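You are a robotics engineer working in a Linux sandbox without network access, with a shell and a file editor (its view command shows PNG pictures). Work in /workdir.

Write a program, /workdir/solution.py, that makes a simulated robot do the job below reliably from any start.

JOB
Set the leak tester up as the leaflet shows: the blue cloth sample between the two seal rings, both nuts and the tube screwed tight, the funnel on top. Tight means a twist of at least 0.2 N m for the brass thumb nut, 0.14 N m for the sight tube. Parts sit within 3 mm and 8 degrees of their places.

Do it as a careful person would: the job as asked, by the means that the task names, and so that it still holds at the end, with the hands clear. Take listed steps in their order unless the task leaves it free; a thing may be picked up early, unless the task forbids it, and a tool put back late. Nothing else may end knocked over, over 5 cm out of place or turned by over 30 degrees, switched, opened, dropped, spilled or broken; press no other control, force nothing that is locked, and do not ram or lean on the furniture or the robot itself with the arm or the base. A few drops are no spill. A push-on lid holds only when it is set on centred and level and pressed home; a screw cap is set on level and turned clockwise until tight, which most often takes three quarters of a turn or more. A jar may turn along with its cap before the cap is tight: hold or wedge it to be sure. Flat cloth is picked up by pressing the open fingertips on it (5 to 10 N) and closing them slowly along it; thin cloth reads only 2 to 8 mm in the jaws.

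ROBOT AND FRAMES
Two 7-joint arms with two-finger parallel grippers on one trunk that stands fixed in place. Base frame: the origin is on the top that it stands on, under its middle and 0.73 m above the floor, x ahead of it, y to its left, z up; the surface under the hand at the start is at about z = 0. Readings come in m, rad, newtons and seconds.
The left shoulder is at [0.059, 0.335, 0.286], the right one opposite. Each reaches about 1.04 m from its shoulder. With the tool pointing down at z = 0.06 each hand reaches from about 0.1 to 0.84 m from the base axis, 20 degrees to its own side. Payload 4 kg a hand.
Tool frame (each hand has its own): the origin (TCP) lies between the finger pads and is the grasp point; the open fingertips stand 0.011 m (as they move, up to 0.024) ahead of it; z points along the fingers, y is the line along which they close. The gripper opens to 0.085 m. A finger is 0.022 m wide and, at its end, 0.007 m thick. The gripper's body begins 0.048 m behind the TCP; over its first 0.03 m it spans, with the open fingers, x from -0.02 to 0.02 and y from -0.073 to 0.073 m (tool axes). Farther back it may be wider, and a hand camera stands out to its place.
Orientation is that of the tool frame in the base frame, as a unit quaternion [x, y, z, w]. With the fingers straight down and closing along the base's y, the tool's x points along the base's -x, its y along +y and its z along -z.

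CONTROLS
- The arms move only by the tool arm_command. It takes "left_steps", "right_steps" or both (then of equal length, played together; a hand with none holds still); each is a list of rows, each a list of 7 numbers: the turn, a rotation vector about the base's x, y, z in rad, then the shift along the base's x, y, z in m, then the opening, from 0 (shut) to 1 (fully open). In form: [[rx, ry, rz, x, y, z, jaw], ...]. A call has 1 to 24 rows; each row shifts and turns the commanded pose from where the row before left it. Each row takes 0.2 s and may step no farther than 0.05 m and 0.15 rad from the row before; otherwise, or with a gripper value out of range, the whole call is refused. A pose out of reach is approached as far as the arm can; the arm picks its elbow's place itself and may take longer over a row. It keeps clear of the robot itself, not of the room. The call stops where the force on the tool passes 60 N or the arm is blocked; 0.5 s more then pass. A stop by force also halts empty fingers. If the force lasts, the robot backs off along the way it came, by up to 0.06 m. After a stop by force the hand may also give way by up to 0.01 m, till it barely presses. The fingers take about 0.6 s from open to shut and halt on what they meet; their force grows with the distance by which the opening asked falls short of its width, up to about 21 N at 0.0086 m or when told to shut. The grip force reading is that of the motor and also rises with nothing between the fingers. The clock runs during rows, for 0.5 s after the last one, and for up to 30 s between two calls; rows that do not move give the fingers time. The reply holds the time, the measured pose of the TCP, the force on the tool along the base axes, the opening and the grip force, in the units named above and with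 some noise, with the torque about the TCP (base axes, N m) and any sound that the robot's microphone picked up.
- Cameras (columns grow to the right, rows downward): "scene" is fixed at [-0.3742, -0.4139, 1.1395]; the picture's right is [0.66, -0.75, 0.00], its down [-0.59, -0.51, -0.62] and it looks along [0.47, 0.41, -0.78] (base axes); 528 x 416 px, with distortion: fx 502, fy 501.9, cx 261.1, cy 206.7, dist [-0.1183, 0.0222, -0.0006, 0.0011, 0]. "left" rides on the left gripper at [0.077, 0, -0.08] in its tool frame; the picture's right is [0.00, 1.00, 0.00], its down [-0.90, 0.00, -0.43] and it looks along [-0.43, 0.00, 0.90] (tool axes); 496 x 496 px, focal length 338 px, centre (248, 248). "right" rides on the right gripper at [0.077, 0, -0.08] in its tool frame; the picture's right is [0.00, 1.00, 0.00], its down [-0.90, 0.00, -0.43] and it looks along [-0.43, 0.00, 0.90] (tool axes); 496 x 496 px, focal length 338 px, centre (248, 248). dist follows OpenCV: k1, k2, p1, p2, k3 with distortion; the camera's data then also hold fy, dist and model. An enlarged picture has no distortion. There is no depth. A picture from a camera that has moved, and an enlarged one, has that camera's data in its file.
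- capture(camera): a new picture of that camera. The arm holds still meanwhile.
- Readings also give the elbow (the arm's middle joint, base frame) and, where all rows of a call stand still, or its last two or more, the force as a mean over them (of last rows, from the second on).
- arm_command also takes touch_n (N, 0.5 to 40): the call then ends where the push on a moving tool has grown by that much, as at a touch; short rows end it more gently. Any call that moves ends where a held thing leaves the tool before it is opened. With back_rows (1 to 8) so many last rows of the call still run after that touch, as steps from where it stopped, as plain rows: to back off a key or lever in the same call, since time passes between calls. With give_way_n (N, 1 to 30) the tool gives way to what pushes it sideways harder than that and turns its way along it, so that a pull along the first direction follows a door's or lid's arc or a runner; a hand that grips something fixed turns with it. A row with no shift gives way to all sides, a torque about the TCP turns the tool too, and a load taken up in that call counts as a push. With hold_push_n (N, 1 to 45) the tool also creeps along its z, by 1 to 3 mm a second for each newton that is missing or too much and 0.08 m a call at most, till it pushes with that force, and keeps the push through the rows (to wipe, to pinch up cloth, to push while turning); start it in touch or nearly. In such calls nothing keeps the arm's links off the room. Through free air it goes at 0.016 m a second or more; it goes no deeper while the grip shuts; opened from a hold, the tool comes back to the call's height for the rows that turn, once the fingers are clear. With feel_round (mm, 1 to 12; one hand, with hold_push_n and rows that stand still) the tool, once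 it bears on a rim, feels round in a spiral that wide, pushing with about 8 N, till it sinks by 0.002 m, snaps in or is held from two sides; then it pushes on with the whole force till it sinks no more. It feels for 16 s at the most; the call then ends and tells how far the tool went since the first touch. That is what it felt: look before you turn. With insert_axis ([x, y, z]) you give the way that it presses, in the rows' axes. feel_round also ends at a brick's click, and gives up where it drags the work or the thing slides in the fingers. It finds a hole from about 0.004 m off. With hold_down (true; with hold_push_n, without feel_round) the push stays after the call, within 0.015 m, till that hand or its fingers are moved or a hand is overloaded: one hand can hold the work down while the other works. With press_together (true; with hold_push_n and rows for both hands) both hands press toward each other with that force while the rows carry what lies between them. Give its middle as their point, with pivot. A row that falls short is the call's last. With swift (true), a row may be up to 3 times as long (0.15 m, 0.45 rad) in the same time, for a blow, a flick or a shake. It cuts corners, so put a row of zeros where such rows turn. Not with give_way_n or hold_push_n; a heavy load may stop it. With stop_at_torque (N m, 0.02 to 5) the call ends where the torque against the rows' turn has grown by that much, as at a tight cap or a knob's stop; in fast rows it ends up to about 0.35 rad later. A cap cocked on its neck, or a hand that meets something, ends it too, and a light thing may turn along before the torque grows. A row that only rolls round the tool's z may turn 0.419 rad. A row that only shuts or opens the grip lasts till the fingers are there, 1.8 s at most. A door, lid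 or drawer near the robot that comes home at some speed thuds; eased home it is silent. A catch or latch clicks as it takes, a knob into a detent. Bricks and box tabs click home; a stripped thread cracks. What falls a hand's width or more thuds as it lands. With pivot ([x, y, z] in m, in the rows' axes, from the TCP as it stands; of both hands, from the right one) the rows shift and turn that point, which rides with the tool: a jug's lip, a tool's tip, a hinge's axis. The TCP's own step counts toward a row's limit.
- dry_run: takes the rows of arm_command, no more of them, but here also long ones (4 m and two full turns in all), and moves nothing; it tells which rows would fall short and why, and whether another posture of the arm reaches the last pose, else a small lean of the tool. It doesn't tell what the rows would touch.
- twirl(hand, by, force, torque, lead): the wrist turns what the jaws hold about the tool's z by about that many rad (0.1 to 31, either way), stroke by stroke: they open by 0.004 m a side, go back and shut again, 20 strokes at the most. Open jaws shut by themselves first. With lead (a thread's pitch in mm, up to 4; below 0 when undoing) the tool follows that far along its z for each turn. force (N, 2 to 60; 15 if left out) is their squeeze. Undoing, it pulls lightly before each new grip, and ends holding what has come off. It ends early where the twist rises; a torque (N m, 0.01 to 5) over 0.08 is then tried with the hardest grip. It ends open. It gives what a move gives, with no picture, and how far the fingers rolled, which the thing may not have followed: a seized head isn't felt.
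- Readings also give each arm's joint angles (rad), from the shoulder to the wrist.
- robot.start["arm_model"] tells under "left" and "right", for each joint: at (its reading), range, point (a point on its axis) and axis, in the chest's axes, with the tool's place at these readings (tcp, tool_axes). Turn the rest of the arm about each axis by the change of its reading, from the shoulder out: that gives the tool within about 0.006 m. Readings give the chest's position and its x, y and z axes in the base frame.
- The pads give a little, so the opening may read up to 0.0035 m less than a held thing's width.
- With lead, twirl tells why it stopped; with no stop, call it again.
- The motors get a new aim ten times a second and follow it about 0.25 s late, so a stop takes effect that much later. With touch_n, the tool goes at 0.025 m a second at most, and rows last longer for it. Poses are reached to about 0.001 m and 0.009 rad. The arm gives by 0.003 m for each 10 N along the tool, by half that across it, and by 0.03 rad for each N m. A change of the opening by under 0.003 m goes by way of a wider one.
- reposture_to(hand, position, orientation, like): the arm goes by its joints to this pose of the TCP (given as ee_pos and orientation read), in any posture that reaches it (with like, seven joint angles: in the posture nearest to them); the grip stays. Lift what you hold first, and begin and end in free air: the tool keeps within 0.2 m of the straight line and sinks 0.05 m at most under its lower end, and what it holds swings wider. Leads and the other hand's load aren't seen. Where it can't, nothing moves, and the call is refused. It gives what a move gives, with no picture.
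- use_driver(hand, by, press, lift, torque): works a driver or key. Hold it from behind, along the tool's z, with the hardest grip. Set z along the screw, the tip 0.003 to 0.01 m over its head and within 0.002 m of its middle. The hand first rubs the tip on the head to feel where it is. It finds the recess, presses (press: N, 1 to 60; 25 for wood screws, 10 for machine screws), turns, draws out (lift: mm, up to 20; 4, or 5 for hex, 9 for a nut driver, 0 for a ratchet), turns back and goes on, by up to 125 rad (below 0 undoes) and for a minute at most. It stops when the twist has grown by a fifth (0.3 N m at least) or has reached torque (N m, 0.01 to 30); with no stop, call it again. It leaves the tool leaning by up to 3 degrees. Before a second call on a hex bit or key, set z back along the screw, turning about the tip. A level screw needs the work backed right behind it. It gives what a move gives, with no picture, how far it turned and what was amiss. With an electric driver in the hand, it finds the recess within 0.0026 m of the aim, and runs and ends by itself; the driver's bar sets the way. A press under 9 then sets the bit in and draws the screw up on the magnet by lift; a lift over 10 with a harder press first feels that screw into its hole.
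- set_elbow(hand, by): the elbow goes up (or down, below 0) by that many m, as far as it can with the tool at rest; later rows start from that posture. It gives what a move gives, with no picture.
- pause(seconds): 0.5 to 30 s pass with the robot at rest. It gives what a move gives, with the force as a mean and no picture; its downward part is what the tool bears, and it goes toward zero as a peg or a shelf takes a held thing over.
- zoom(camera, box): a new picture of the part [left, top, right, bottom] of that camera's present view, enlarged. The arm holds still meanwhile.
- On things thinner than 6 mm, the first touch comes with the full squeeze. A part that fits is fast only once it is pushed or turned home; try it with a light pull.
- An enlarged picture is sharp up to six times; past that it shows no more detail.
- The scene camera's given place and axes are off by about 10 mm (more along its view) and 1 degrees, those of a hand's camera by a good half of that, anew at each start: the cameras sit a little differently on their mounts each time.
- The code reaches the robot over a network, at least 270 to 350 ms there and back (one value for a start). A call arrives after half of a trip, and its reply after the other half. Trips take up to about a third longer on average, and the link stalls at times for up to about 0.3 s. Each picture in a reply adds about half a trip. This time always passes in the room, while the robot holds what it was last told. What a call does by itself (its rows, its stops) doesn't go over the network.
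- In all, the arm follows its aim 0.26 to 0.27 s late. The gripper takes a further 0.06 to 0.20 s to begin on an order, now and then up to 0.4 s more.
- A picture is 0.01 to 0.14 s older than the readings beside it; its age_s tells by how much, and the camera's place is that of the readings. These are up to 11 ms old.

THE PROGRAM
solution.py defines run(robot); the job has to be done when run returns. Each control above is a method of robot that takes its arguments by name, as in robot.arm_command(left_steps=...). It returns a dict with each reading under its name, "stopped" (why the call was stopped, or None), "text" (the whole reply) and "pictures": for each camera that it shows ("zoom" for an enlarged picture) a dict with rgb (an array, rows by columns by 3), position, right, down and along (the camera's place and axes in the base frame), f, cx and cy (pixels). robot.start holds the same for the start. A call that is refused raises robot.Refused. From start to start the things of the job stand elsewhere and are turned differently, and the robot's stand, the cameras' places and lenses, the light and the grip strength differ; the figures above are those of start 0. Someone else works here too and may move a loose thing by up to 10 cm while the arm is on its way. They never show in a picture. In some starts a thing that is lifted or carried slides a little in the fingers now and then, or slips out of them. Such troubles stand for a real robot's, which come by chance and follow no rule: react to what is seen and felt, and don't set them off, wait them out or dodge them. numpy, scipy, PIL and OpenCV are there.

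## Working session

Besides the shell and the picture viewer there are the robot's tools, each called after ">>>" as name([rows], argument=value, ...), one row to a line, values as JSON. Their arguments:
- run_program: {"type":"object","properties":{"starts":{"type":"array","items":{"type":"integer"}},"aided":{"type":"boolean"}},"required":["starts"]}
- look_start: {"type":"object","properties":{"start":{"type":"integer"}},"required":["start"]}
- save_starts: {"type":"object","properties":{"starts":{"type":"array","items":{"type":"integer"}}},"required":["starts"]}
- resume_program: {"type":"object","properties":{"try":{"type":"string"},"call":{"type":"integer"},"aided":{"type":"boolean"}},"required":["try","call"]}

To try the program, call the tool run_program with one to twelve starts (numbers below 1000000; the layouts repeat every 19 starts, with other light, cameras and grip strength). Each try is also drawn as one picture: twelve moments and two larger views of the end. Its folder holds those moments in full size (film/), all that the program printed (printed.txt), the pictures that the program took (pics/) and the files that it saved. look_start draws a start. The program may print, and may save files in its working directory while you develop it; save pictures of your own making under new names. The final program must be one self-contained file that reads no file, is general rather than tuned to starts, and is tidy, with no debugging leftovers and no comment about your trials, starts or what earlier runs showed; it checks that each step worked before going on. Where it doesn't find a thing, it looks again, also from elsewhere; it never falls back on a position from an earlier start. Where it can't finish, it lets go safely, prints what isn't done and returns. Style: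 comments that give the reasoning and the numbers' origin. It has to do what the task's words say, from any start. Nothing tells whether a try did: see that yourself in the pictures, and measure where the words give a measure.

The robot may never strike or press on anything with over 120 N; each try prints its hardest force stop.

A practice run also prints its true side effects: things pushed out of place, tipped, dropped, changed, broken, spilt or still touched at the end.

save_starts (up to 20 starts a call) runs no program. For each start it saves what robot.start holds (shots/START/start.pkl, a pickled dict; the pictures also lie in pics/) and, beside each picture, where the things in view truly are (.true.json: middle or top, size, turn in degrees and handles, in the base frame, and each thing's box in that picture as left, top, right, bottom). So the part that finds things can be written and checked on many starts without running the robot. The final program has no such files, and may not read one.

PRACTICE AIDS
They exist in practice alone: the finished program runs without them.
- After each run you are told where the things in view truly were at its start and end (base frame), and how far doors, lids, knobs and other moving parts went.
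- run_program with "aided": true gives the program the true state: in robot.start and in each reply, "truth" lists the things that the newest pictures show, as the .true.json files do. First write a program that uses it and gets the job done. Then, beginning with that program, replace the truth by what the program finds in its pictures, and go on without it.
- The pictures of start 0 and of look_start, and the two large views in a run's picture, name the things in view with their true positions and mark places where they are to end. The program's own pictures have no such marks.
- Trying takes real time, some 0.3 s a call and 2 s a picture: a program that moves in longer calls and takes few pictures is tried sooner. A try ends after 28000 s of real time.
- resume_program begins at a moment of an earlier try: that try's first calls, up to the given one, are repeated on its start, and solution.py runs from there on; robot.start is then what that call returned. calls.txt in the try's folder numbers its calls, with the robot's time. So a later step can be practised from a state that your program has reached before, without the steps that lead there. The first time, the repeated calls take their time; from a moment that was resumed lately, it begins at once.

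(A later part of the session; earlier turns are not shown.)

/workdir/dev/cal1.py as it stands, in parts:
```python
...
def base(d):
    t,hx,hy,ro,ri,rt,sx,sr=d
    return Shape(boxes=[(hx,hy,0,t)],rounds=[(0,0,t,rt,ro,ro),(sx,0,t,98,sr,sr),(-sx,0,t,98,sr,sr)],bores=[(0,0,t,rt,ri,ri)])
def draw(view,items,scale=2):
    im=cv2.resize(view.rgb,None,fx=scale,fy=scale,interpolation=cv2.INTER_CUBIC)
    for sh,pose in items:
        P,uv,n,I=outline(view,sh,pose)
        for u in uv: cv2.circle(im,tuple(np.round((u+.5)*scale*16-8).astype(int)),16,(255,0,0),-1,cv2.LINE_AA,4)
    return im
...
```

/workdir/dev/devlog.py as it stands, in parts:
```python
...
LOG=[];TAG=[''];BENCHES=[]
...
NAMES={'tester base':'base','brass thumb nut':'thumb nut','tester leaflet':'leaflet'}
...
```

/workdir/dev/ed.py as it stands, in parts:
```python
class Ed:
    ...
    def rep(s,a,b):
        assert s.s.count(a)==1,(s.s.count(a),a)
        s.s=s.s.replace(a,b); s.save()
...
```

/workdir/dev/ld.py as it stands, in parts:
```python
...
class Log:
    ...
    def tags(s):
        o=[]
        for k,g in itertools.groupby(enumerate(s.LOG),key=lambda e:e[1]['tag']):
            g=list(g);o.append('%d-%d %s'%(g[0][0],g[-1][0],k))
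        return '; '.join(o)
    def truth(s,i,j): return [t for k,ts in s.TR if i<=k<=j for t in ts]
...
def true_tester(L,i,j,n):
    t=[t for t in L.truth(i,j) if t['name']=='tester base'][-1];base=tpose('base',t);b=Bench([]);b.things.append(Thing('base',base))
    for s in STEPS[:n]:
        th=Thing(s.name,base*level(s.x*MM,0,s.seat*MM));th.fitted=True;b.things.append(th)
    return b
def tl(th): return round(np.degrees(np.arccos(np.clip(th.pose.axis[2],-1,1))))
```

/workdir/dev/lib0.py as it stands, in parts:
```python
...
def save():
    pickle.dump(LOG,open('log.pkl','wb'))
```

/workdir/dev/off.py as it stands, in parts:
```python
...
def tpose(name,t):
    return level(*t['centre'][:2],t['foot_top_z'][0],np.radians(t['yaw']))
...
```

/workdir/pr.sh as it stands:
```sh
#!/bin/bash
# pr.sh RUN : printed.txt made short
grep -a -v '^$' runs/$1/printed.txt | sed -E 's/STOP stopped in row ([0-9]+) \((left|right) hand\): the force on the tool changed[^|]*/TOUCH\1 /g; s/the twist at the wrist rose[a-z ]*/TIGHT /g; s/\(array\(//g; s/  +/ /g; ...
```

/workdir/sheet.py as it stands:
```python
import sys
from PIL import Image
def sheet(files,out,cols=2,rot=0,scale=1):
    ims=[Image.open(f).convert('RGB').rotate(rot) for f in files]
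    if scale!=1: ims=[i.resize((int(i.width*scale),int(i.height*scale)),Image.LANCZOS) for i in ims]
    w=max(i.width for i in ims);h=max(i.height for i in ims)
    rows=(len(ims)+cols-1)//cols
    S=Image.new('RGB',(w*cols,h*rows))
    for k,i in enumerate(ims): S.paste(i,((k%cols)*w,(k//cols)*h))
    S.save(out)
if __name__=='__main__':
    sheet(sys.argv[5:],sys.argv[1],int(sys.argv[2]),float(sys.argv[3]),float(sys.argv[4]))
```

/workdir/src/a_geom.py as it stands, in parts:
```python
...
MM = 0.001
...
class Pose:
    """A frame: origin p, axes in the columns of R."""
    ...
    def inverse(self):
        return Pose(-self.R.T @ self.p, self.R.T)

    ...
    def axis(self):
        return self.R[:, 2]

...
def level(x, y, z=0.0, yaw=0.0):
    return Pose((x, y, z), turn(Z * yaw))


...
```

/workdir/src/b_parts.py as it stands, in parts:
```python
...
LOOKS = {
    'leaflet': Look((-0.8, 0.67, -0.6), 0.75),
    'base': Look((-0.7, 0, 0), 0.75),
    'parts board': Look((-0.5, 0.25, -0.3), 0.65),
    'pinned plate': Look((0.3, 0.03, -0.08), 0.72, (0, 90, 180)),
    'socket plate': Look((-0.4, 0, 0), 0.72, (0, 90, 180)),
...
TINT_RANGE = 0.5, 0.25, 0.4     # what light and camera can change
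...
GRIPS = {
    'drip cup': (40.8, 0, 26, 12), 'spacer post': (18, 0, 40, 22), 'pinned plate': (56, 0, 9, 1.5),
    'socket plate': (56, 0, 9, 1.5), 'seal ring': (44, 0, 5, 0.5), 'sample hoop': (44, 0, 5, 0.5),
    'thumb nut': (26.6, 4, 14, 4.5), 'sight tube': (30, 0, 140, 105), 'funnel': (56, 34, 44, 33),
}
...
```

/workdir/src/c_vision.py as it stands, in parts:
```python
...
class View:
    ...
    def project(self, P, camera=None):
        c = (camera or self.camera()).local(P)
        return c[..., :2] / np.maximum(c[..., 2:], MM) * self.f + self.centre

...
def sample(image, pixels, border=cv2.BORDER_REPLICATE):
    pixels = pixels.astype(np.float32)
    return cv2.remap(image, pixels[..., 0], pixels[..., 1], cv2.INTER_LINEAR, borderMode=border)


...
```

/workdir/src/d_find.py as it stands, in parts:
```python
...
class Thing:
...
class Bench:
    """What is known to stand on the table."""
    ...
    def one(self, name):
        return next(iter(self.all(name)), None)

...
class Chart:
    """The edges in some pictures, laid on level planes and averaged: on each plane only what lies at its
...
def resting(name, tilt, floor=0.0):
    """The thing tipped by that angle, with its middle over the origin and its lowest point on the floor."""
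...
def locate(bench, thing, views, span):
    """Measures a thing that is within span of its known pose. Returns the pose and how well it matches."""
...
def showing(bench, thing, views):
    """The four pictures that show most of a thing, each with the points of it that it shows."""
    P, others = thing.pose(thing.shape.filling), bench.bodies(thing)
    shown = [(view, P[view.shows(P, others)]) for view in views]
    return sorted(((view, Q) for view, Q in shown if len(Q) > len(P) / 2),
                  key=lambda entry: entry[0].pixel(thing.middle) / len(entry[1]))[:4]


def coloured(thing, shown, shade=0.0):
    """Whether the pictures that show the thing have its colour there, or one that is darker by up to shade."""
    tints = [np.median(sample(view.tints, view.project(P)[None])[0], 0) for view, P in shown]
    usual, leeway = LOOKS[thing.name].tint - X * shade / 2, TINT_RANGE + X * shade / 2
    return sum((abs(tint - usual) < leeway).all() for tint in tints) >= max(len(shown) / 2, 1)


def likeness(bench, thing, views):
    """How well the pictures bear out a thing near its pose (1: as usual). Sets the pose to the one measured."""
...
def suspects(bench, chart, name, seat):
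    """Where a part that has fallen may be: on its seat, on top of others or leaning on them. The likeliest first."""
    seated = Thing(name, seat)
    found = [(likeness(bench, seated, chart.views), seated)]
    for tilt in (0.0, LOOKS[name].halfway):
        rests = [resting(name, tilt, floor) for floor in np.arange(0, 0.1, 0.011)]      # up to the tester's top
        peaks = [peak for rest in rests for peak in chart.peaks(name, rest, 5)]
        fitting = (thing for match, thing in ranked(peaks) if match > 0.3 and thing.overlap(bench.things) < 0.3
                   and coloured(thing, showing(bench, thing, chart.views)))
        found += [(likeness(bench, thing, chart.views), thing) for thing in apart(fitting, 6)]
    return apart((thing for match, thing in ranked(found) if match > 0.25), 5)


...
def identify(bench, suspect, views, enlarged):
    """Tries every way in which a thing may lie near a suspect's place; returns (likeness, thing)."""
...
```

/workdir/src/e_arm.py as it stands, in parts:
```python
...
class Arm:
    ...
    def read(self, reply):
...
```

View /workdir/v/f3.png

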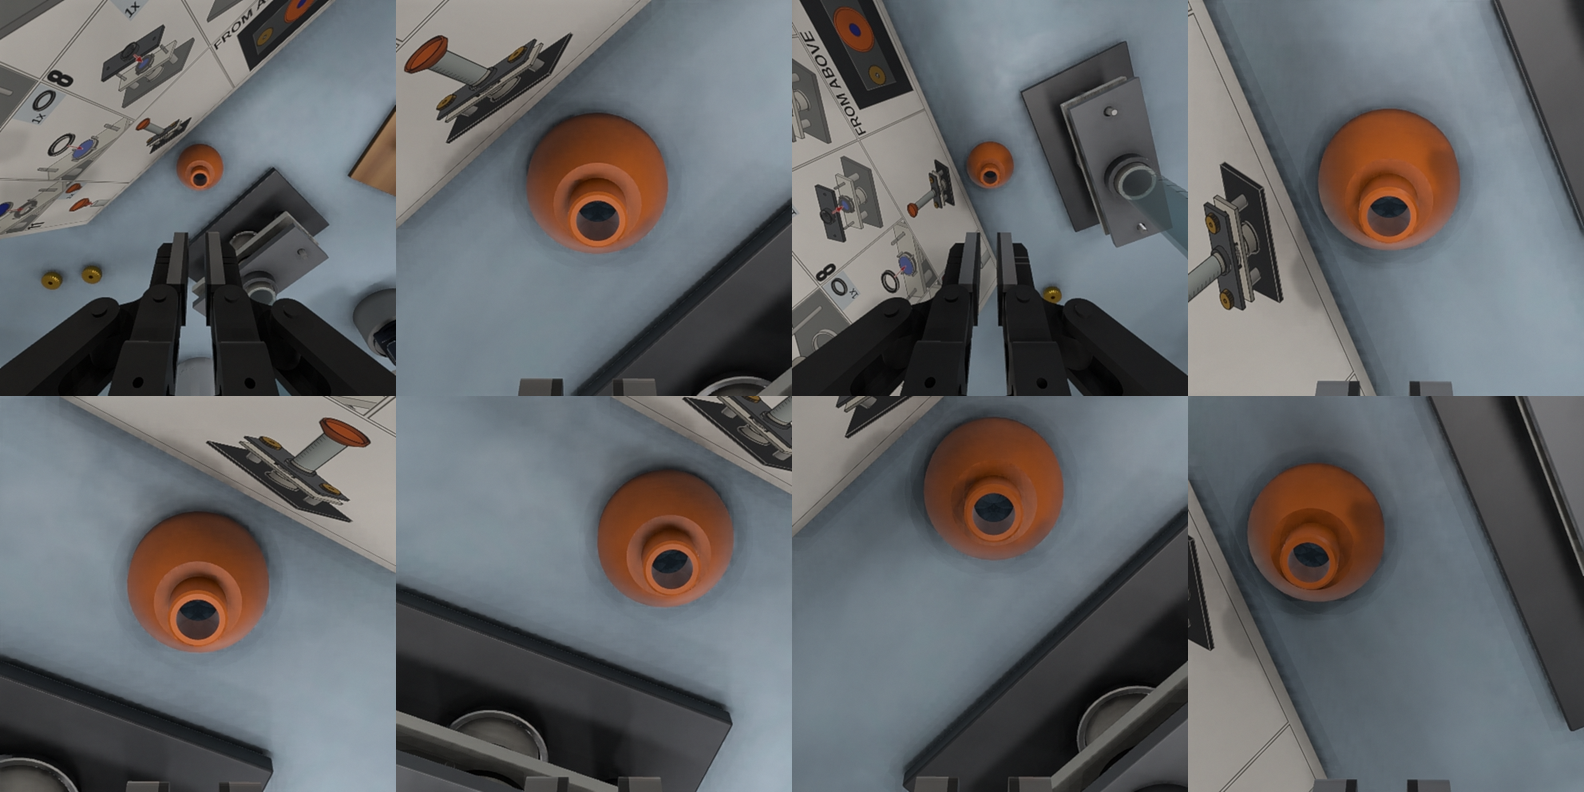

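```bash
cd /workdir && cat > dev/q13.py <<'E'
exec(open('/workdir/dev/ld.py').read())
def tints(th,shown): return [np.median(sample(v.tints,v.project(P)[None])[0],0).round(2).tolist() for v,P in shown]
L=Log('025_start3');i=92;name='funnel'
b=true_tester(L,i-2,i+6,8);W=[L[i+k] for k in(0,2,4)];E=[L[i+k] for k in(1,3,5)]
t=Thing(name,level(.379,.081)*resting(name,math.pi))
print('likeness',likeness(b,t,W),t.middle*1e3,tl(t),np.round(tints(t,showing(b,t,W)),2))
p,m=locate(b,t,E,4*MM);print(m,p.p*1e3,p.axis)
col=coloured
coloured=lambda *a:True
m,t=identify(b,t,W,E)
for e in b.dev: print(round(e[0]),round(e[1],2),e[2].middle*1e3,tl(e[2]),np.round(tints(e[2],showing(b,e[2],W)),2).tolist(),col(e[2],showing(b,e[2],W)))
save([draw(v,[(t.shape,Pose())],t.pose,1) for v in E],'f4',3)
E
OMP_NUM_THREADS=1 python3 dev/q13.py; cat src/c_vision.py | sed -n 1,80p
```

```text
likeness 0.0 [379.    81.    21.85] 180 [[-0.68  0.54 -0.39]
 [-0.6   0.53 -0.39]
 [-0.65  0.57 -0.47]]
0.7710224511110644 [377.41  80.54  44.  ] [ 0.  0. -1.]
462 1.19 [377.4   80.55  21.85] 180 [[-0.65, 0.53, -0.38], [-0.66, 0.57, -0.47], [-0.56, 0.54, -0.39]] False
460 1.19 [377.41  80.55  21.85] 180 [[-0.62, 0.53, -0.38], [-0.66, 0.57, -0.47], [-0.55, 0.53, -0.38]] False
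460 1.19 [377.41  80.55  21.85] 180 [[-0.62, 0.53, -0.38], [-0.66, 0.57, -0.47], [-0.55, 0.53, -0.38]] False
460 1.19 [377.4   80.55  21.85] 180 [[-0.62, 0.53, -0.38], [-0.66, 0.57, -0.47], [-0.55, 0.53, -0.38]] False
460 1.19 [377.41  80.55  21.85] 180 [[-0.62, 0.53, -0.38], [-0.66, 0.57, -0.47], [-0.55, 0.53, -0.38]] False
459 1.18 [377.4   80.55  21.85] 180 [[-0.67, 0.52, -0.37], [-0.65, 0.59, -0.51], [-0.57, 0.54, -0.4]] False
223 0.71 [376.78  80.84 -12.  ] 3 [[-0.85, 0.56, -0.45], [-0.66, 0.64, -0.68], [-0.76, 0.58, -0.48]] False
140 0.56 [378.85  80.62  -6.58] 6 [[-0.84, 0.56, -0.44], [-0.77, 0.57, -0.47], [-0.68, 0.65, -0.68]] False
130 0.55 [377.14  81.69 -20.13] 3 [[-0.88, 0.56, -0.45], [-0.65, 0.64, -0.69], [-0.81, 0.58, -0.5]] False
85 0.46 [383.68  81.23 -14.73] 19 [[-0.97, 0.54, -0.42], [-0.89, 0.55, -0.44], [-0.73, 0.65, -0.69]] False
72 0.44 [383.    77.96 -14.57] 17 [[-0.9, 0.54, -0.42], [-0.89, 0.57, -0.47], [-0.71, 0.64, -0.68]] False
65 0.43 [377.93  75.69 -18.31] 16 [[-0.84, 0.55, -0.42], [-0.7, 0.64, -0.7], [-0.77, 0.59, -0.51]] True


# ---------------------------------------------------------------- fitting shapes to pictures

# A hand camera in its tool's frame, as given.
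CAMERA = Pose((0.077, 0, -0.08), turn(Y * -math.asin(0.43)) @ turn(Z * math.pi / 2))


class View:
    """A hand camera's picture, placed by the tool's reading so that what it shows is in the frame the hand
    moves in. mount (the camera's error, shift and turn) is shared with the arm: earlier pictures gain
    from a later calibration."""

    def __init__(self, picture, tool, gap, mount):
        self.rgb, self.mount = picture['rgb'], mount
        self.image = cv2.GaussianBlur(self.rgb.astype(np.float32), (0, 0), 0.8)
        self.given = tool * CAMERA
        self.hand = fingers_shape(round(gap / MM)), tool
        self.f = picture['f']
        self.centre = np.array([picture['cx'], picture['cy']]) - 0.5
        self.size = np.array(self.rgb.shape[1::-1])

    def camera(self, change=0.0):
        mount = self.mount + change
        return self.given * Pose(mount[:3], turn(mount[3:]))

    def project(self, P, camera=None):
        c = (camera or self.camera()).local(P)
        return c[..., :2] / np.maximum(c[..., 2:], MM) * self.f + self.centre

    def ground(self, pixels, z):
        """Where the pixels' rays meet the height z."""
        camera = self.camera()
        rays = np.insert((pixels - self.centre) / self.f, 2, 1, axis=-1) @ camera.R.T
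        return camera.p + rays * (z - camera.p[2]) / np.minimum(rays[..., 2:], -0.01)

    def pixel(self, point):
        """A pixel's width at that point."""
        return length(self.camera().p - point) / self.f

    def shows(self, P, others=()):
        """Which points are in the picture and hidden neither by the hand nor by the other (shape, pose)."""
        pixels, eye = self.project(P), self.camera().p
        seen = ((pixels > 3) & (pixels < self.size - 4)).all(1)
        for shape, pose in (self.hand, *others):
            seen[seen] = ~shape.hides(pose.local(P[seen]), pose.local(eye))
        return seen

    def uncovered(self, bodies):
        """1 where the picture shows neither the hand nor one of the bodies."""
        mask, camera, (hand, tool) = np.ones(self.size[::-1], np.float32), self.camera(), self.hand
        for P in [*tool(hand.corners).reshape(-1, 8, 3), *(pose(shape.skin) for shape, pose in bodies)]:
            P = P[camera.local(P)[:, 2] > 2 * MM]
            if len(P):
                cv2.fillConvexPoly(mask, cv2.convexHull(self.project(P).clip(-9999, 9999).astype(np.int32)), 0)
        return cv2.erode(mask, np.ones((5, 5)), borderValue=0)

    def unexplained(self, bodies, covers):
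        """The same picture without the edges that lie within three pixels of the bodies' own, or on the covers."""
        mask, other = self.uncovered(covers), copy.copy(self)
        columns, rows = outline(self, bodies, Pose(), spacing=2)[1].round().astype(int).T
        mask[rows, columns] = 0
        other.field = self.field * cv2.erode(mask, np.ones((7, 7)))[..., None]
        return other

    def grain(self):
        """The usual gradient, which is the camera's noise since most of a picture is smooth."""
        xx, yy, _ = gradient_products(self.image)
        return max(0.3, math.sqrt(np.median(xx + yy)))

    def field(self):
        return edge_field(self.image, self.grain)

    def tints(self):
        """Per pixel, as logarithms: its green against the table's, its red and its blue against its green."""
        red, green, blue = cv2.split(np.log(self.image + 5))
        return np.dstack([green - np.median(green[self.uncovered([]) > 0]), red - green, blue - green])
```

```bash
cd /workdir && ls -la runs/*/log.pkl | awk '{print $5/1e6, $9}' | tr '\n' ';'; cat > dev/q14.py <<'E'
exec(open('/workdir/dev/ld.py').read())
def tints(th,shown): return [np.median(sample(v.tints,v.project(P)[None])[0],0) for v,P in shown]
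out=collections.defaultdict(list)
for f in sorted(glob.glob('runs/*/log.pkl')):
    r=f.split('/')[1]
    try: L=Log(r)
    except Exception as e: continue
    idx=[i for i,l in enumerate(L.LOG) if l.get('tag') in('survey','survey2')]
    if not idx or not L.TR: continue
    V=[L[i] for i in idx]
    last={l['side']:l['mount'] for l in L.LOG}
    for v in V: v.mount=last[v.side]
    T={}
    for t in L.truth(0,idx[-1]): T[(NAMES.get(t['name'],t['name']),tuple(np.round(t['centre'],2)))]=t
    b=Bench([])
    for (n,_),t in T.items():
        if n in GRIPS and (t.get('tilt') or 0)<5: b.things.append(Thing(n,tpose(n,t)))
    for th in b.things:
        x=tints(th,showing(b,th,V))
        if x: out[th.name].append((np.median(x,0),r))
for n,x in out.items():
    a=np.array([e[0] for e in x]);print(n,len(a),'nom',LOOKS[n].tint,'min',a.min(0),'med',np.median(a,0),'max',a.max(0))
print([(r,a.round(2).tolist()) for a,r in out['funnel']])
E
OMP_NUM_THREADS=1 python3 dev/q14.py
```

```text
38.5091 runs/003_start0/log.pkl;35.4532 runs/004_start0/log.pkl;4.98676 runs/006_start0/log.pkl;4.82163 runs/006_start7/log.pkl;4.54872 runs/006_start8/log.pkl;5.70529 runs/007_start0/log.pkl;5.73245 runs/007_start13/log.pkl;5.14282 runs/007_start5/log.pkl;8.50817 runs/008_start2/log.pkl;16.2168 runs/009_start2/log.pkl;3.67085 runs/010_start2/log.pkl;6.33117 runs/011_start20/log.pkl;5.9729 runs/011_start22/log.pkl;6.513 runs/011_start23/log.pkl;6.14092 runs/011_start24/log.pkl;5.73109 runs/011_start25/log.pkl;5.68058 runs/011_start26/log.pkl;5.75035 runs/011_start27/log.pkl;6.52798 runs/011_start29/log.pkl;5.46708 runs/011_start30/log.pkl;6.20728 runs/011_start32/log.pkl;6.41704 runs/011_start34/log.pkl;6.63338 runs/011_start36/log.pkl;19.4546 runs/012_start1/log.pkl;7.65812 runs/012_start13/log.pkl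;21.9189 runs/012_start2/log.pkl;7.78498 runs/012_start4/log.pkl;20.5762 runs/012_start5/log.pkl;15.1476 runs/012_start7/log.pkl;40.4337 runs/013_start38/log.pkl;3.09904 runs/013_start39/log.pkl;20.3047 runs/013_start42/log.pkl;29.1048 runs/013_start45/log.pkl;38.1878 runs/013_start47/log.pkl;39.6593 runs/013_start51/log.pkl;23.3501 runs/014_start41/log.pkl;23.5028 runs/014_start43/log.pkl;22.145 runs/014_start46/log.pkl;24.5411 runs/014_start48/log.pkl;24.5515 runs/014_start52/log.pkl;19.3964 runs/014_start58/log.pkl;24.1043 runs/014_start61/log.pkl;24.3252 runs/015_start11/log.pkl;23.6848 runs/015_start12/log.pkl;22.8458 runs/015_start16/log.pkl;21.2521 runs/015_start17/log.pkl;25.7951 runs/015_start2/log.pkl;22.9297 runs/015_start58/log.pkl;38.9112 runs/016_start18/log.pkl;22.2085 runs/016_start3/log.pkl;34.7539 runs/018_start3/log.pkl;14.1389 runs/019_start1/log.pkl;14.3535 runs/019_start17/log.pkl;30.9138 runs/020_start116/log.pkl;30.3437 runs/020_start120/log.pkl;28.7233 runs/020_start123/log.pkl;35.5474 runs/020_start125/log.pkl;25.9677 runs/020_start129/log.pkl;28.7332 runs/020_start130/log.pkl;28.2904 runs/021_start11/log.pkl;29.3894 runs/021_start17/log.pkl;78.4357 runs/024_start10/log.pkl;43.4306 runs/024_start17/log.pkl;59.8545 runs/024_start18/log.pkl;89.034 runs/024_start2/log.pkl;87.4124 runs/024_start6/log.pkl;102.162 runs/024_start9/log.pkl;56.6194 runs/025_start10/log.pkl;81.7004 runs/025_start12/log.pkl;51.1451 runs/025_start18/log.pkl;105.973 runs/025_start2/log.pkl;34.0093 runs/025_start3/log.pkl;73.7559 runs/025_start6/log.pkl;Traceback (most recent call last):
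  File "/workdir/dev/q14.py", line 8, in <module>
    idx=[i for i,l in enumerate(L.LOG) if l.get('tag') in('survey','survey2')]
                                          ^^^^^
AttributeError: 'str' object has no attribute 'get'
```

```bash
cd /workdir && grep -n -a -E "^ *[0-9]+" runs/025_start2/calls.txt | awk '$0 ~ /119[0-9]\.|120[0-9]\.|108[0-9]\.|107[0-9]\./' | cut -c1-200 | head -40
```

```text
554:554 1071.8 s arm_command
555:555 1072.2 s zoom
556:556 1074.0 s arm_command
557:557 1077.2 s arm_command
558:558 1078.5 s arm_command
559:559 1079.8 s arm_command
560:560 1081.1 s arm_command
561:561 1082.4 s arm_command
562:562 1083.7 s arm_command
563:563 1085.1 s arm_command
564:564 1086.4 s arm_command
565:565 1087.7 s arm_command
616:616 1191.5 s arm_command
617:617 1191.9 s capture
618:618 1192.5 s zoom
619:619 1198.0 s dry_run
620:620 1201.7 s arm_command
621:621 1202.0 s zoom
622:622 1202.7 s dry_run
623:623 1205.2 s arm_command
624:624 1205.5 s zoom
625:625 1208.1 s arm_command
626:626 1209.6 s arm_command
```

```bash
cd /workdir && sed -i "s/for f in sorted(glob.glob('runs\/\*\/log.pkl')):/for f in sorted(glob.glob('runs\/0[12]*\/log.pkl')):/" dev/q14.py && OMP_NUM_THREADS=1 python3 dev/q14.py
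```

```text
drip cup 42 nom (-0.1, 0, -0.05) min [-0.34 -0.06 -0.12] med [-0.2   0.03 -0.07] max [-0.01  0.08 -0.  ]
spacer post 86 nom (0, -0.07, 0) min [-0.3  -0.25 -0.03] med [-0.14 -0.08  0.02] max [0.11 0.   0.13]
seal ring 86 nom (-1.15, 0.07, -0.07) min [-1.32 -0.07 -0.23] med [-1.15  0.1  -0.1 ] max [-0.96  0.2   0.06]
sample hoop 42 nom (-0.7, -0.1, 0.7) min [-0.94 -0.22  0.55] med [-0.7  -0.11  0.75] max [-0.47 -0.04  0.86]
socket plate 43 nom (-0.4, 0, 0) min [-0.56 -0.15 -0.08] med [-0.41 -0.   -0.02] max [-0.25  0.07  0.09]
funnel 35 nom (-0.75, 0.7, -0.9) min [-1.01  0.61 -1.17] med [-0.94  0.75 -1.  ] max [-0.83  0.81 -0.8 ]
thumb nut 86 nom (-0.3, 0.23, -0.9) min [-0.53  0.07 -1.07] med [-0.28  0.21 -0.88] max [-0.01  0.3  -0.63]
sight tube 32 nom (-0.3, -0.08, 0) min [-0.56 -0.07 -0.11] med [-0.44 -0.01 -0.07] max [-0.28  0.05  0.01]
pinned plate 43 nom (0.3, 0.03, -0.08) min [ 0.09 -0.11 -0.13] med [ 0.3   0.03 -0.08] max [0.37 0.09 0.02]
[('011_start20', [-0.9399999976158142, 0.7099999785423279, -0.9399999976158142]), ('011_start22', [-0.8700000047683716, 0.7799999713897705, -1.100000023841858]), ('011_start24', [-0.9399999976158142, 0.7300000190734863, -0.949999988079071]), ('011_start25', [-0.9599999785423279, 0.699999988079071, -0.9800000190734863]), ('011_start26', [-0.9599999785423279, 0.6100000143051147, -0.800000011920929]), ('011_start27', [-0.9200000166893005, 0.699999988079071, -0.9100000262260437]), ('011_start30', [-0.8799999952316284, 0.7099999785423279, -1.059999942779541]), ('011_start36', [-0.9800000190734863, 0.699999988079071, -0.9300000071525574]), ('012_start1', [-0.9599999785423279, 0.8100000023841858, -1.1200000047683716]), ('012_start2', [-0.8999999761581421, 0.7900000214576721, -0.9900000095367432]), ('012_start5', [-0.949999988079071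, 0.6700000166893005, -0.8600000143051147]), ('012_start7', [-0.9200000166893005, 0.6600000262260437, -0.8399999737739563]), ('015_start11', [-0.9300000071525574, 0.7200000286102295, -0.9599999785423279]), ('015_start12', [-0.9599999785423279, 0.7300000190734863, -1.0]), ('015_start16', [-0.9200000166893005, 0.7099999785423279, -0.9200000166893005]), ('015_start17', [-0.9700000286102295, 0.7900000214576721, -1.0399999618530273]), ('015_start2', [-0.8899999856948853, 0.7799999713897705, -1.090000033378601]), ('015_start58', [-1.0099999904632568, 0.7300000190734863, -0.9700000286102295]), ('016_start18', [-0.8299999833106995, 0.7799999713897705, -1.1299999952316284]), ('016_start3', [-0.9300000071525574, 0.7599999904632568, -1.0]), ('018_start3', [-0.9399999976158142, 0.75, -1.0]), ('019_start1', [-0.9200000166893005, 0.75, -0.9100000262260437]), ('019_start17', [-0.9700000286102295, 0.7900000214576721, -1.0800000429153442]), ('021_start11', [-0.9200000166893005, 0.7099999785423279, -0.9700000286102295]), ('021_start17', [-0.949999988079071, 0.7900000214576721, -1.090000033378601]), ('024_start17', [-0.949999988079071, 0.7900000214576721, -1.0700000524520874]), ('024_start18', [-0.8399999737739563, 0.7900000214576721, -1.1699999570846558]), ('024_start2', [-0.8999999761581421, 0.7900000214576721, -1.090000033378601]), ('024_start6', [-0.9599999785423279, 0.7799999713897705, -1.1200000047683716]), ('024_start9', [-0.8799999952316284, 0.6600000262260437, -0.949999988079071]), ('025_start12', [-0.949999988079071, 0.7300000190734863, -0.9900000095367432]), ('025_start18', [-0.8399999737739563, 0.7799999713897705, -1.1699999570846558]), ('025_start2', [-0.8899999856948853, 0.7900000214576721, -1.1200000047683716]), ('025_start3', [-0.9399999976158142, 0.7599999904632568, -0.9800000190734863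]), ('025_start6', [-0.9599999785423279, 0.7799999713897705, -1.090000033378601])]
```

```bash
cd /workdir && ls runs/025_start2/pics | grep -E "^(55[0-9]|62[0-9])_.*png" | tr '\n' ' '; python3 sheet.py v/h2.png 3 0 1 runs/025_start2/pics/{555_zoom,621_zoom,624_zoom}.png; sed -n 625,632p runs/025_start2/calls.txt
```

```text
557_left.png 629_left.png 625 1208.1 s arm_command
626 1209.6 s arm_command
627 1212.6 s arm_command
628 1212.9 s dry_run
629 1217.9 s arm_command
630 1218.3 s capture
631 1218.9 s dry_run
632 1223.8 s arm_commandTraceback (most recent call last):
  File "/workdir/sheet.py", line 12, in <module>
    sheet(sys.argv[5:],sys.argv[1],int(sys.argv[2]),float(sys.argv[3]),float(sys.argv[4]))
    ~~~~~^^^^^^^^^^^^^^^^^^^^^^^^^^^^^^^^^^^^^^^^^^^^^^^^^^^^^^^^^^^^^^^^^^^^^^^^^^^^^^^^^
  File "/workdir/sheet.py", line 4, in sheet
    ims=[Image.open(f).convert('RGB').rotate(rot) for f in files]
         ~~~~~~~~~~^^^
    fp = builtins.open(filename, "rb")
FileNotFoundError: [Errno 2] No such file or directory: 'runs/025_start2/pics/555_zoom.png'
```

View /workdir/v/h2.png

```text
The path /workdir/v/h2.png does not exist. Please provide a valid path.
```

```bash
cd /workdir && cat dev/ed.py && python3 - <<'E'
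exec(open('dev/ed.py').read())
e=Ed('d_find')
e.rep('''    """Whether the pictures that show the thing have its colour there, or one that is darker by up to shade."""
''','''    """Whether the pictures that show the thing have its colour there, or one that is darker by up to shade.

    Upside down, the funnel mirrors the light, which takes up to half of its colour away.
    """
''')
e.rep('''    usual, leeway = LOOKS[thing.name].tint - X * shade / 2, TINT_RANGE + X * shade / 2
''','''    pale = 0.5 * (thing.name == 'funnel' and thing.pose.axis[2] < 0)
    change = X * shade + (Y + Z) * pale * LOOKS[thing.name].tint
    usual, leeway = LOOKS[thing.name].tint - change / 2, TINT_RANGE + abs(change) / 2
''')
e.rep('''    for tilt in (0.0, LOOKS[name].halfway):
''','''    overturned = [math.pi] * (name == 'funnel')     # the others have much the same outline either way up
    for tilt in (0.0, LOOKS[name].halfway, *overturned):
''')
E
cat > dev/q15.py <<'E'
exec(open('/workdir/dev/ld.py').read())
L=Log('025_start3');i=92;name='funnel'
b=true_tester(L,i-2,i+6,8);W=[L[i+k] for k in(0,2,4)];E=[L[i+k] for k in(1,3,5)]
S=suspects(b,Chart([L[90],L[91]],[]),name,b.one('base').pose*level(0,0,.212))
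print([(s.middle*1e3,tl(s)) for s in S])
m,t=identify(b,S[0],W,E);print(m,t.middle*1e3,tl(t))
L=Log('025_start2');print(L.tags()[300:1500])
E
OMP_NUM_THREADS=1 python3 dev/q15.py
```

```text
class Ed:
    def __init__(s,f): s.p='/workdir/src/'+f+'.py' if '/' not in f else f; s.s=open(s.p).read()
    def rep(s,a,b):
        assert s.s.count(a)==1,(s.s.count(a),a)
        s.s=s.s.replace(a,b); s.save()
    def between(s,a,b,new):
        i=s.s.index(a);j=s.s.index(b,i) if b else len(s.s)
        s.s=s.s[:i]+new+s.s[j:]; s.save()
    def save(s): open(s.p,'w').write(s.s)
[(array([377.62,  80.4 ,  21.85]), 180), (array([362.66,  92.14,  22.15]), 0)]
1.1888133937830023 [377.4   80.55  21.85] 180
k pinned plate; 42-44 place pinned plate; 45-46 pick seal ring; 47-54 seek; 55-56 pick seal ring; 57-70 seek; 71-72 pick seal ring; 73-86 seek; 87-88 pick seal ring; 89-90 place seal ring; 91-92 pick sample hoop; 93-100 seek; 101-102 pick sample hoop; 103-118 seek; 119-120 pick sample hoop; 121-128 seek; 129-130 pick sample hoop; 131-138 seek; 139-140 pick sample hoop; 141-148 seek; 149-150 pick sample hoop; 151-158 seek; 159-160 pick sample hoop; 161-168 seek; 169-170 pick sample hoop; 171-178 seek; 179-180 pick sample hoop; 181-188 seek; 189-190 pick sample hoop; 191-198 seek; 199-200 pick sample hoop; 201-208 seek; 209-210 pick sample hoop; 211-218 seek; 219-220 pick sample hoop; 221-228 seek; 229-230 pick sample hoop; 231-238 seek; 239-240 pick sample hoop; 241-248 seek; 249-250 pick sample hoop; 251-258 seek; 259-260 pick sample hoop; 261-268 seek; 269-270 pick sample hoop; 271-278 seek; 279-280 pick sample hoop; 281-288 seek; 289-290 pick sample hoop; 291-298 seek; 299-300 pick sample hoop; 301-308 seek; 309-310 pick sample hoop; 311-318 seek; 319-320 pick sample hoop; 321-328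 seek; 329-330 pick sample hoop; 331-338 seek; 339-340 pick sample hoop; 341-348 seek; 349-350 pick s
```

```bash
cd /workdir && cat > dev/q16.py <<'E'
exec(open('/workdir/dev/ld.py').read())
L=Log('025_start2')
save([L[i].rgb for i in(139,140,159,160,170,180)],'h2',3)
b=true_tester(L,150,170,5);base=b.one('base').pose
for i in(130,140,150,160,170,180,190,200,210,220):
    v=L[i];t=base.inverse()*v.tool;print(i,t.p*1e3,'z',t.R[:,2],'y',t.R[:,1],L.LOG[i]['gap'])
E
OMP_NUM_THREADS=1 python3 dev/q16.py
```

```text
130 [-17.39 -80.32  85.  ] z [-0.01  0.45 -0.89] y [-0.87  0.44  0.23] 0.0602
140 [-15.34 -80.57  88.1 ] z [-0.01  0.45 -0.89] y [-0.87  0.43  0.23] 0.0603
150 [-16.68 -80.33  84.5 ] z [ 0.    0.45 -0.89] y [-0.86  0.45  0.23] 0.0599
160 [-27.87 -73.49  86.4 ] z [ 0.01  0.45 -0.89] y [-1.    0.02 -0.01] 0.0597
170 [-25.73 -76.14  86.3 ] z [ 0.    0.46 -0.89] y [-1.    0.01 -0.  ] 0.0597
180 [-28.03 -74.48  83.7 ] z [-0.01  0.45 -0.89] y [ 1.    0.02 -0.  ] 0.0598
190 [-16.19 -80.98  84.9 ] z [-0.    0.45 -0.89] y [ 0.87 -0.44 -0.23] 0.06
200 [-16.35 -81.82  83.3 ] z [-0.    0.45 -0.89] y [-0.87  0.44  0.23] 0.0604
210 [-27.49 -76.04  86.6 ] z [-0.    0.45 -0.89] y [-1.   -0.01 -0.  ] 0.0604
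220 [-26.92 -75.48  85.  ] z [ 0.    0.46 -0.89] y [1. 0. 0.] 0.0601
```

View /workdir/v/h2.png

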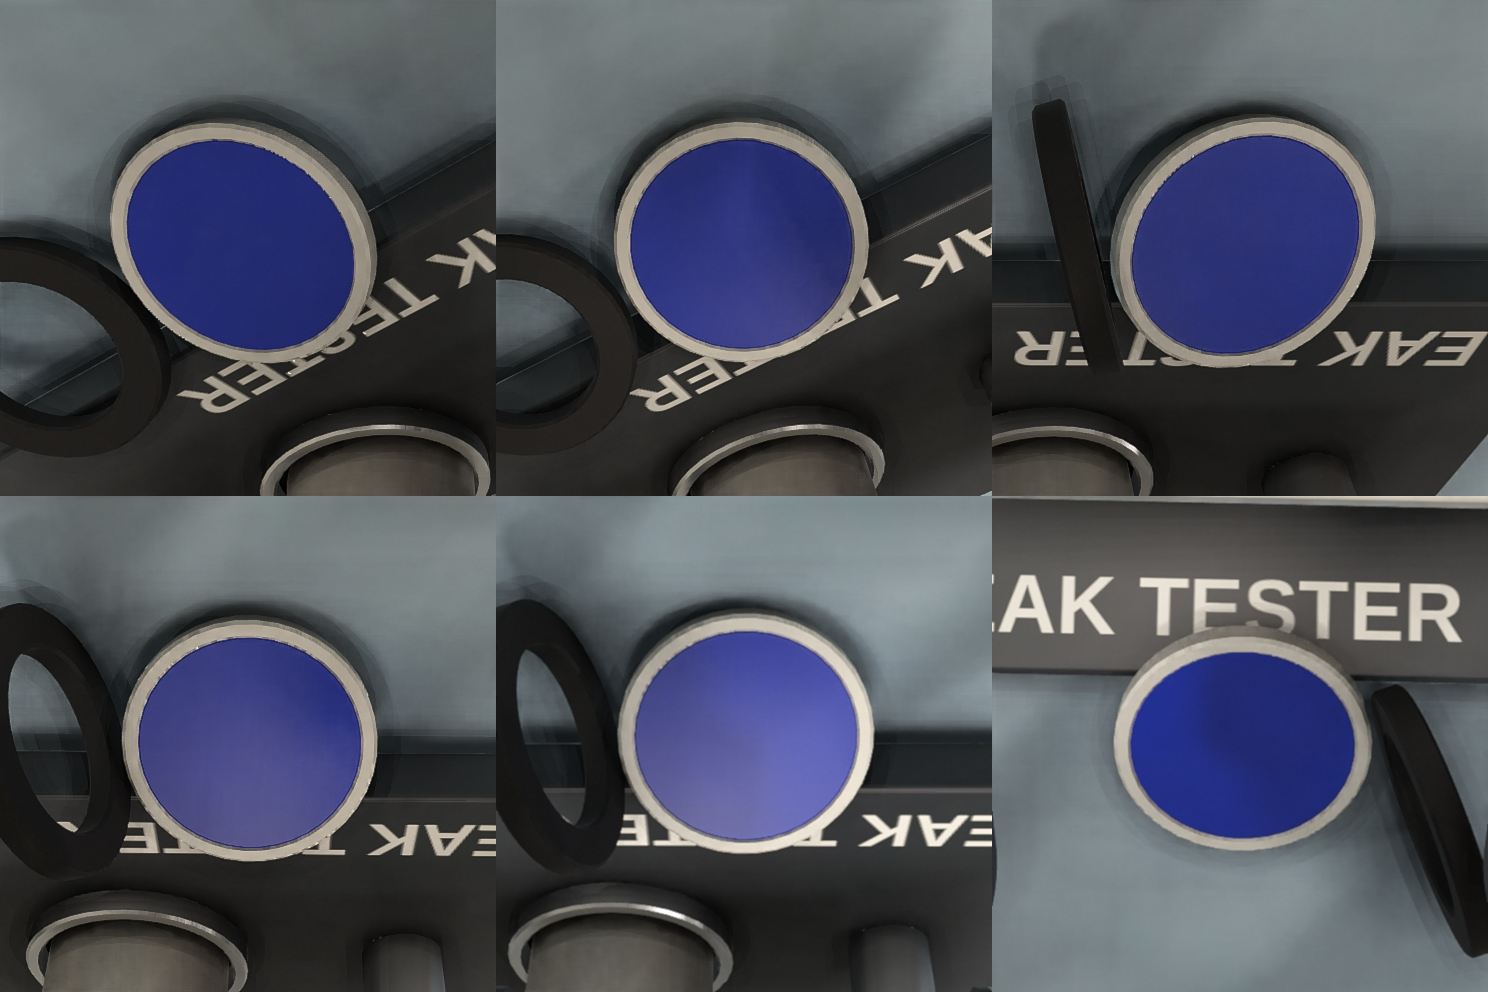

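```bash
cd /workdir && ./pr.sh 025_start2 | sed -n 1,21p | cut -c1-1100
```

```text
find leaflet [[0.561, 0.187, 0.135]), 0.5, 1.23)] | unwind [-0.6 0.4 -1.1 1.4 0.4 1.6 2.6] [0.1 0.2 -0. 1.4 0. 1.5 3.] | find base [[0.252, 0.155, 0.051]), 1.0, 1.11)] | calib left 8 [3.7 -4.1 1.1 -3.9 -0.6 -15.3] 0.9 | calib right 7 [-1.7 -2.9 -6.1 15. -9.6 0.2] 0.83 | unwind [-0. -0.2 -1. 1.9 -0.2 1.3 0.3] [0.9 -0.1 -0.2 1.9 -0. 1.3 0.] | find parts board [[0.228, -0.1 , 0.014]), 1.0, 1.1)] | find pinned plate [[0.324, 0.361, 0.01]), 1.0, 1.03)] | find socket plate [[0.553, 0.551, 0.01]), 1.0, 1.07)] | find funnel [[0.282, -0.122, 0.034]), 1.0, 1.39)] | find sample hoop [[0.195, -0.12 , 0.019]), 1.0, 1.17)] | find seal ring [[0.23 , -0.18 , 0.019]), 1.0, 1.04), [0.16 , -0.059, 0.019]), 1.0, 0.86)] | find thumb nut [[0.428, 0.384, 0.007]), 1.0, 1.14), [0.42 , 0.243, 0.007]), 1.0, 1.07)] | find sight tube [[0.215, -0.029, 0.078]), 1.0, 1.23)] | find drip cup [[0.425, 0.483, 0.013]), 1.0, 1.05)] | find spacer post [[0.41 , 0.125, 0.02]), 1.0, 1.12), [0.147, 0.307, 0.02]), 1.0, 0.98)] | 
150 drip cup left cost 0.5 lean 0.0 | found [0.2 0.3 1.4] z 1.4 [-0. -0.01 1.] 0.78 | gap 40.8 [0.2 -0.1 -0.1] [0.4 0.6 0.] | hold [-0.1 -0.3 -0.1] 0.61 | tester [-0.1 -0.6] 0.001 0.95 | press 16.4 [0.2 -0.1 4.1] | seated [-0.7 0.5] 0.75 | 
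206 spacer post left cost 0.3 lean 0.0 | found [0.3 -0.4 1.1] z 1.1 [0.01 -0.01 1.] 0.66 | gap 17.2 [0.2 -0.3 -0.4] [0.7 0.4 0.4] | hold [-0.2 -0.5 0.1] 0.68 | tester [0.1 0.6] -0.001 0.76 | press 16.3 [-0.2 0.3 6.5] | seated [-0.3 -0.2] 0.95 | 
262 spacer post right relay cost 3.3 lean 0.3 | unwind [0.3 -0.2 1.1 2. 0.1 1.3 0.8] [-1.1 -0. -0.1 1.9 -0. 1.3 1.] | found [1.2 -0.2 0.] z 0.0 [0. -0. 1.] 0.63 | gap 17.9 [0. -0.3 0.4] [-0.9 -0.1 1.] | spacer post: the right hand finds no way to [0.18 0.25 0.09]
spacer post: the right hand finds no way to [0.1 0.08 0.09]
spacer post: the right hand finds no way to [0.1 0.18 0.09]
hold [-0.6 -0.2 0.1] 0.74 | press 0.3 [-0.1 -1.2 2.4] | 
330 spacer post right cost 0.1 lean 0.0 | found [0.6 0.7 0.] z 0.0 [-0. 0. 1.] 0.73 | gap 17.8 [0.3 -0.4 0.2] [0.3 -0.4 1.] | hold [-1.7 -0.4 0.2] 0.77 | tester [0.2 -0.2] 0.002 0.78 | press 15.4 [-0.5 -1.8 3.9] | seated [0.2 1.] 0.9 | 
380 pinned plate right relay cost 2.6 lean -0.2 | found [0.9 0. 0.] z 0.0 [-0. 0. 1.] 0.87 | gap 56.2 [0. -0.8 -0.6] [-0.4 -1. -0.5] | hold [0.4 -0.3 0.1] 0.74 | press 0.7 [-0.3 -0.2 1.9] | 
425 pinned plate right cost 0.1 lean 0.0 | found [-0. -0.2 0.] z 0.0 [0. -0. 1.] 0.87 | gap 56.1 [0.2 0.1 0.] [0. -0.1 1.5] | tester [-0. 0.4] -0.001 0.74 | seated [0.6 -0.9] 0.75 | hold [-0. -0.3 0.5] 0.77 | press 55.1 [-0.8 0.7 2.6] | seated [0.4 0.7] 0.91 | 
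477 seal ring left cost 0.8 lean 0.0 | unwind [-0. -0.1 0.9 1.9 0.1 1.3 0.9] [-1.1 -0. -0. 1.9 -0. 1.3 1.] | found [-0.1 -0.4 0.8] z 16.8 [0. 0. 1.] 0.77 | gap 43.6 [-0.6 -0.5 -0.5] [0.9 0. -0.4] | 
SLIP seal ring d 48 [0. 0. 119.] | seal ring: SLIP
examined [0.313 0.087 0.003] [0.313 0.087 0.003] [-0. -0. 1.] 1.05 | TRUE seal ring@([-8, -84, 3], 180) | 
567 seal ring left cost 0.5 lean 0.0 | found [0. -0.6 0.8] z 0.8 [-0.01 0. 1.] 0.8 | gap 43.8 [0.3 0.1 -0.1] [-0.4 1.2 0.] | 
SLIP seal ring d 43 [1. 1. 117.] | seal ring: SLIP
examined [0.303 0.12 0.018] [0.302 0.12 0.019] [-0. 0. 1.] 0.78 | examined [0.16 -0.058 0.02] [0.16 -0.058 0.02] [-0.01 -0.01 1.] 0.0 | TRUE seal ring@([9, -54, 18], 0) | 
654 seal ring left cost 1.4 lean 0.0 | found [-0.2 0.4 -1.2] z 15.0 [0. 0. 1.] 0.53 | gap 43.5 [0.1 0. 0.] [0.1 -0.1 -0.2] | 
SLIP seal ring d 31 [3. -13. 110.] | seal ring: SLIP
examined [0.311 0.123 0.018] [0.31 0.123 0.017] [0.47 -0.46 0.75] 0.83 | examined [0.209 -0.106 0.034] [0.209 -0.106 0.034] [0.57 0.56 0.6] 0.0 | TRUE seal ring@([16, -57, 16], 139) | 
742 seal ring left cost 1.9 lean 0.0 | found [-0.3 0.6 0.] z 16.0 [0. -0. 1.] 0.71 | gap 44.0 [0.1 -0.1 -0.3] [0.5 -0.4 0.2] | hold [-1.4 -0.1 0.1] 0.56 | tester [-1.2 -0.] 0.002 0.77 | press 63.9 [-0.6 1.1 5.6] | seated [0.9 -1.] 0.95 | 
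796 sample hoop left cost 0.4 lean 0.0 | found [-0.7 0. 0.] z 16.0 [0. -0. 1.] 0.93 | gap 43.7 [0.5 -0.1 1.] [0.6 -0.5 -0.1] | 
```

```bash
cd /workdir && for r in runs/02[0-5]_*; do echo "$r: $(grep -a -c 'finds no way' $r/printed.txt) $(grep -a -o 'would meet the other arm' $r/printed.txt | wc -l)"; done | tr '\n' ';'; ./pr.sh 025_start6 | grep -a -A14 "SLIP socket" | cut -c1-600 | head -36
```

```text
runs/020_start116: 5 0;runs/020_start120: 0 0;runs/020_start123: 0 0;runs/020_start125: 2 0;runs/020_start129: 0 0;runs/020_start130: 0 0;runs/020_start131: 0 0;runs/021_start11: 0 0;runs/021_start17: 0 0;runs/022_start133: 0 0;runs/022_start134: 0 0;runs/022_start135: 4 0;runs/022_start136: 0 0;runs/022_start137: 0 0;runs/022_start138: 0 0;runs/023_start139: 0 0;runs/023_start140: 0 0;runs/023_start141: 5 0;runs/023_start142: 0 0;runs/023_start143: 0 0;runs/023_start144: 1 0;runs/024_start10: 14 19;runs/024_start17: 0 0;runs/024_start18: 0 0;runs/024_start2: 5 0;runs/024_start6: 0 0;runs/024_start9: 0 0;runs/025_start10: 0 0;runs/025_start12: 12 120;runs/025_start18: 0 0;runs/025_start2: 4 0;runs/025_start3: 0 0;runs/025_start6: 0 0;SLIP socket plate d 32 [-1. 2. 117.] | socket plate: SLIP
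examined [0.29 0.204 0.023] [0.29 0.203 0.01] [0. 0. -1.] 1.02 | TRUE socket plate@([8, -100, 11], 180) | 
880 socket plate right relay cost 20.5 lean -2.9 narrow | found [0.6 -0.5 0.] z 20.5 [0. 0. -1.] 0.69 | gap 56.2 [-0.2 0.3 -0.2] [0.5 -0.1 -0.5] | hold [0. -0.4 -0.7] 0.77 | press 21.0 [0.9 -0.2 2.1] | 
938 socket plate right relay cost 14.2 lean -2.5 narrow | found [-0.4 0.2 0.] z 20.5 [0. 0. -1.] 0.73 | socket plate: the fingers were held up on their way to the socket plate
examined [0.099 0.075 0.021] [0.099 0.075 0.01] [0. 0. -1.] 1.02 | TRUE socket plate@[] | 
990 socket plate left relay cost 14.8 lean -2.5 narrow | found [0.2 -0.3 1.] z 21.5 [-0. -0. -1.] 0.78 | gap 55.9 [0.2 0.1 -0.3] [-0.3 -1. 0.2] | hold [0.1 -0.2 -0.1] 0.83 | press 75.5 [0.7 -0.2 1.7] | 
1054 socket plate left relay cost 6.2 lean 0.7 | found [-10.1 8.2 0.] z 75.0 [-0.08 -1. 0.] 0.06 | socket plate: the socket plate is not where it was
examined [0.2 0.164 0.025] [0.2 0.164 0.025] [-0. 0. 1.] 0.0 | examined [0.332 0.14 0.024] [0.332 0.14 0.012] [0.03 0.01 -1.] 0.91 | TRUE socket plate@([-65, -122, 11], 180) | 
1136 socket plate left relay cost 14.4 lean -2.5 narrow | found [-0.1 0.6 -1.8] z 20.5 [0. 0. -1.] 0.75 | gap 56.0 [-0.7 0.3 -0.2] [-0.7 -0.4 -0.9] | hold [-0.1 -0.4 -0.8] 0.74 | press 75.6 [0.2 -0.3 1.9] | 
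1192 socket plate left relay cost 6.2 lean 0.7 | found [1.1 -1. 0.] z 75.0 [0. -1. 0.] 0.73 | gap 55.6 [-0.1 0.3 0.6] [1.1 -0.9 1.4] | hold [0.2 -0.2 -0.3] 0.75 | press 0.5 [0.4 0.2 3.] | 
1254 socket plate right cost 0.7 lean 0.0 | found [-0.1 -0.4 0.] z 0.0 [-0. -0. 1.] 0.73 | gap 56.0 [0. 0.1 -0.1] [-0.5 0.5 0.] | tester [-0.1 -0.1] -0.000 0.59 | seated [-1.5 -1.4] 0.81 | 
SLIP socket plate d 10 [1. -0. 118.] | socket plate: SLIP
examined [0.304 0.199 0.021] [0.304 0.2 0.01] [-0. 0. -1.] 0.98 | TRUE socket plate@([1, -112, 11], 180) | 
1339 socket plate left relay cost 14.8 lean -2.6 narrow | found [-0.2 0.2 0.] z 20.5 [0. 0. -1.] 0.73 | gap 56.1 [-0.2 -0.1 0.3] [0. -0.2 0.4] | hold [0.5 -0. -0.8] 0.73 | press 74.0 [-0.4 -0.4 3.3] | 
1391 socket plate left relay cost 6.2 lean 0.7 | found [-5.8 3.9 0.] z 75.0 [0.08 -1. 0.] 0.12 | socket plate: the socket plate is not where it was
examined [0.336 0.121 0.022] [0.336 0.121 0.01] [0. 0. -1.] 0.91 | TRUE socket plate@([-84, -120, 11], 180) | 
1447 socket plate right relay cost 14.5 lean -2.5 narrow | found [0.5 -0.4 0.8] z 21.3 [-0. 0. -1.] 0.68 | gap 55.9 [-0.3 -0.1 -0.1] [0.9 0.1 -0.1] | hold [0.3 -0.3 -0.4] 0.85 | press 74.5 [0. -0.9 4.4] | 
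1515 socket plate right relay cost 7.7 lean -1.0 | found [1.1 -13.4 0.] z 75.0 [-0.4 0.92 0.] 0.02 | socket plate: the socket plate is not where it was
examined [0.27 0.293 0.022] [0.27 0.293 0.01] [0. 0. -1.] 1.05 | TRUE socket plate@([99, -108, 11], 180) | 
1571 socket plate left relay cost 14.1 lean -2.4 narrow | found [0.1 -0.4 0.7] z 21.2 [0.01 0.01 -1.] 0.77 | gap 55.9 [0.1 0.1 0.6] [-0.6 -0.9 0.1] | hold [0.2 -0.5 -0.5] 0.79 | press 75.4 [0.1 0.2 3.5] | 
1622 socket plate left relay cost 6.2 lean 0.6 | found [0.8 -1.8 0.] z 75.0 [-0.03 -1. 0.] 0.69 | gap 55.8 [-0.4 0.4 0.2] [-0.1 -0.1 0.8] | hold [-0.2 0.2 0.1] 0.59 | press 1.2 [0.5 0.4 3.1] | 
1681 socket plate right cost 0.7 lean 0.0 | found [0. -0.8 0.] z 0.0 [0. 0. 1.] 0.72 | gap 55.9 [0.4 -0.1 0.] [0.7 0.1 0.1] | tester [0.1 -0.1] -0.001 0.59 | seated [-1. 0.4] 0.29 | tester [0.1 0.7] -0.001 0.63 | seated [0.9 0.2] 0.28 | tester [-0.6 -0.6] 0.001 0.54 | seated [-0.2 0.3] 0.23 | hold [-0.3 -0.3 0.2] 0.71 | press 0.2 [0.3 2.5 3.] | socket plate: the seal ring has left its place
examined [0.258 0.191 0.003] [0.26 0.191 0.013] [0.42 0.13 0.9] 0.79 | examined [0.217 0.175 0.111] [0.217 0.175 0.111] [0.66 0.37 0.66] 0.0 | TRUE seal ring@([5, -68, 12], 154) | 
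1798 seal ring right cost 1.8 lean 0.0 | found [-0.5 -0.3 -0.4] z 9.8 [0.39 0.1 0.92] 0.5 | gap 43.4 [0.3 -0. 0.4] [0. -0.5 3.9] | tester [0.1 0.2] 0.000 0.63 | seated [-1.2 -0.3] 0.77 | hold [0.2 -0.4 0.3] 0.72 | tester [0.6 -0.1] -0.001 0.72 | press 74.5 [-0.7 -1.3 4.5] | seated [-0.4 0.7] 0.86 | 
1861 socket plate right cost 0.1 lean 0.0 | found [0.2 -1.2 0.] z 0.0 [-0. 0. 1.] 0.74 | gap 55.8 [0.2 0.2 -0.2] [-1.2 -0.5 0.9] | tester [-0.2 -0.4] 0.002 0.76 | seated [0. -0.1] 0.82 | hold [0.5 -0.3 0.3] 0.69 | press 79.5 [-0.9 -0.3 2.9] | seated [0.2 -0.1] 0.8 | 
1907 thumb nut right cost 0.0 lean 0.0 | found [1. 0.5 1.8] z 1.8 [0.04 -0.02 1.] 0.44 | gap 27.3 [-0.4 -0. 0.1] [-0.1 -0.1 0.5] | 
```

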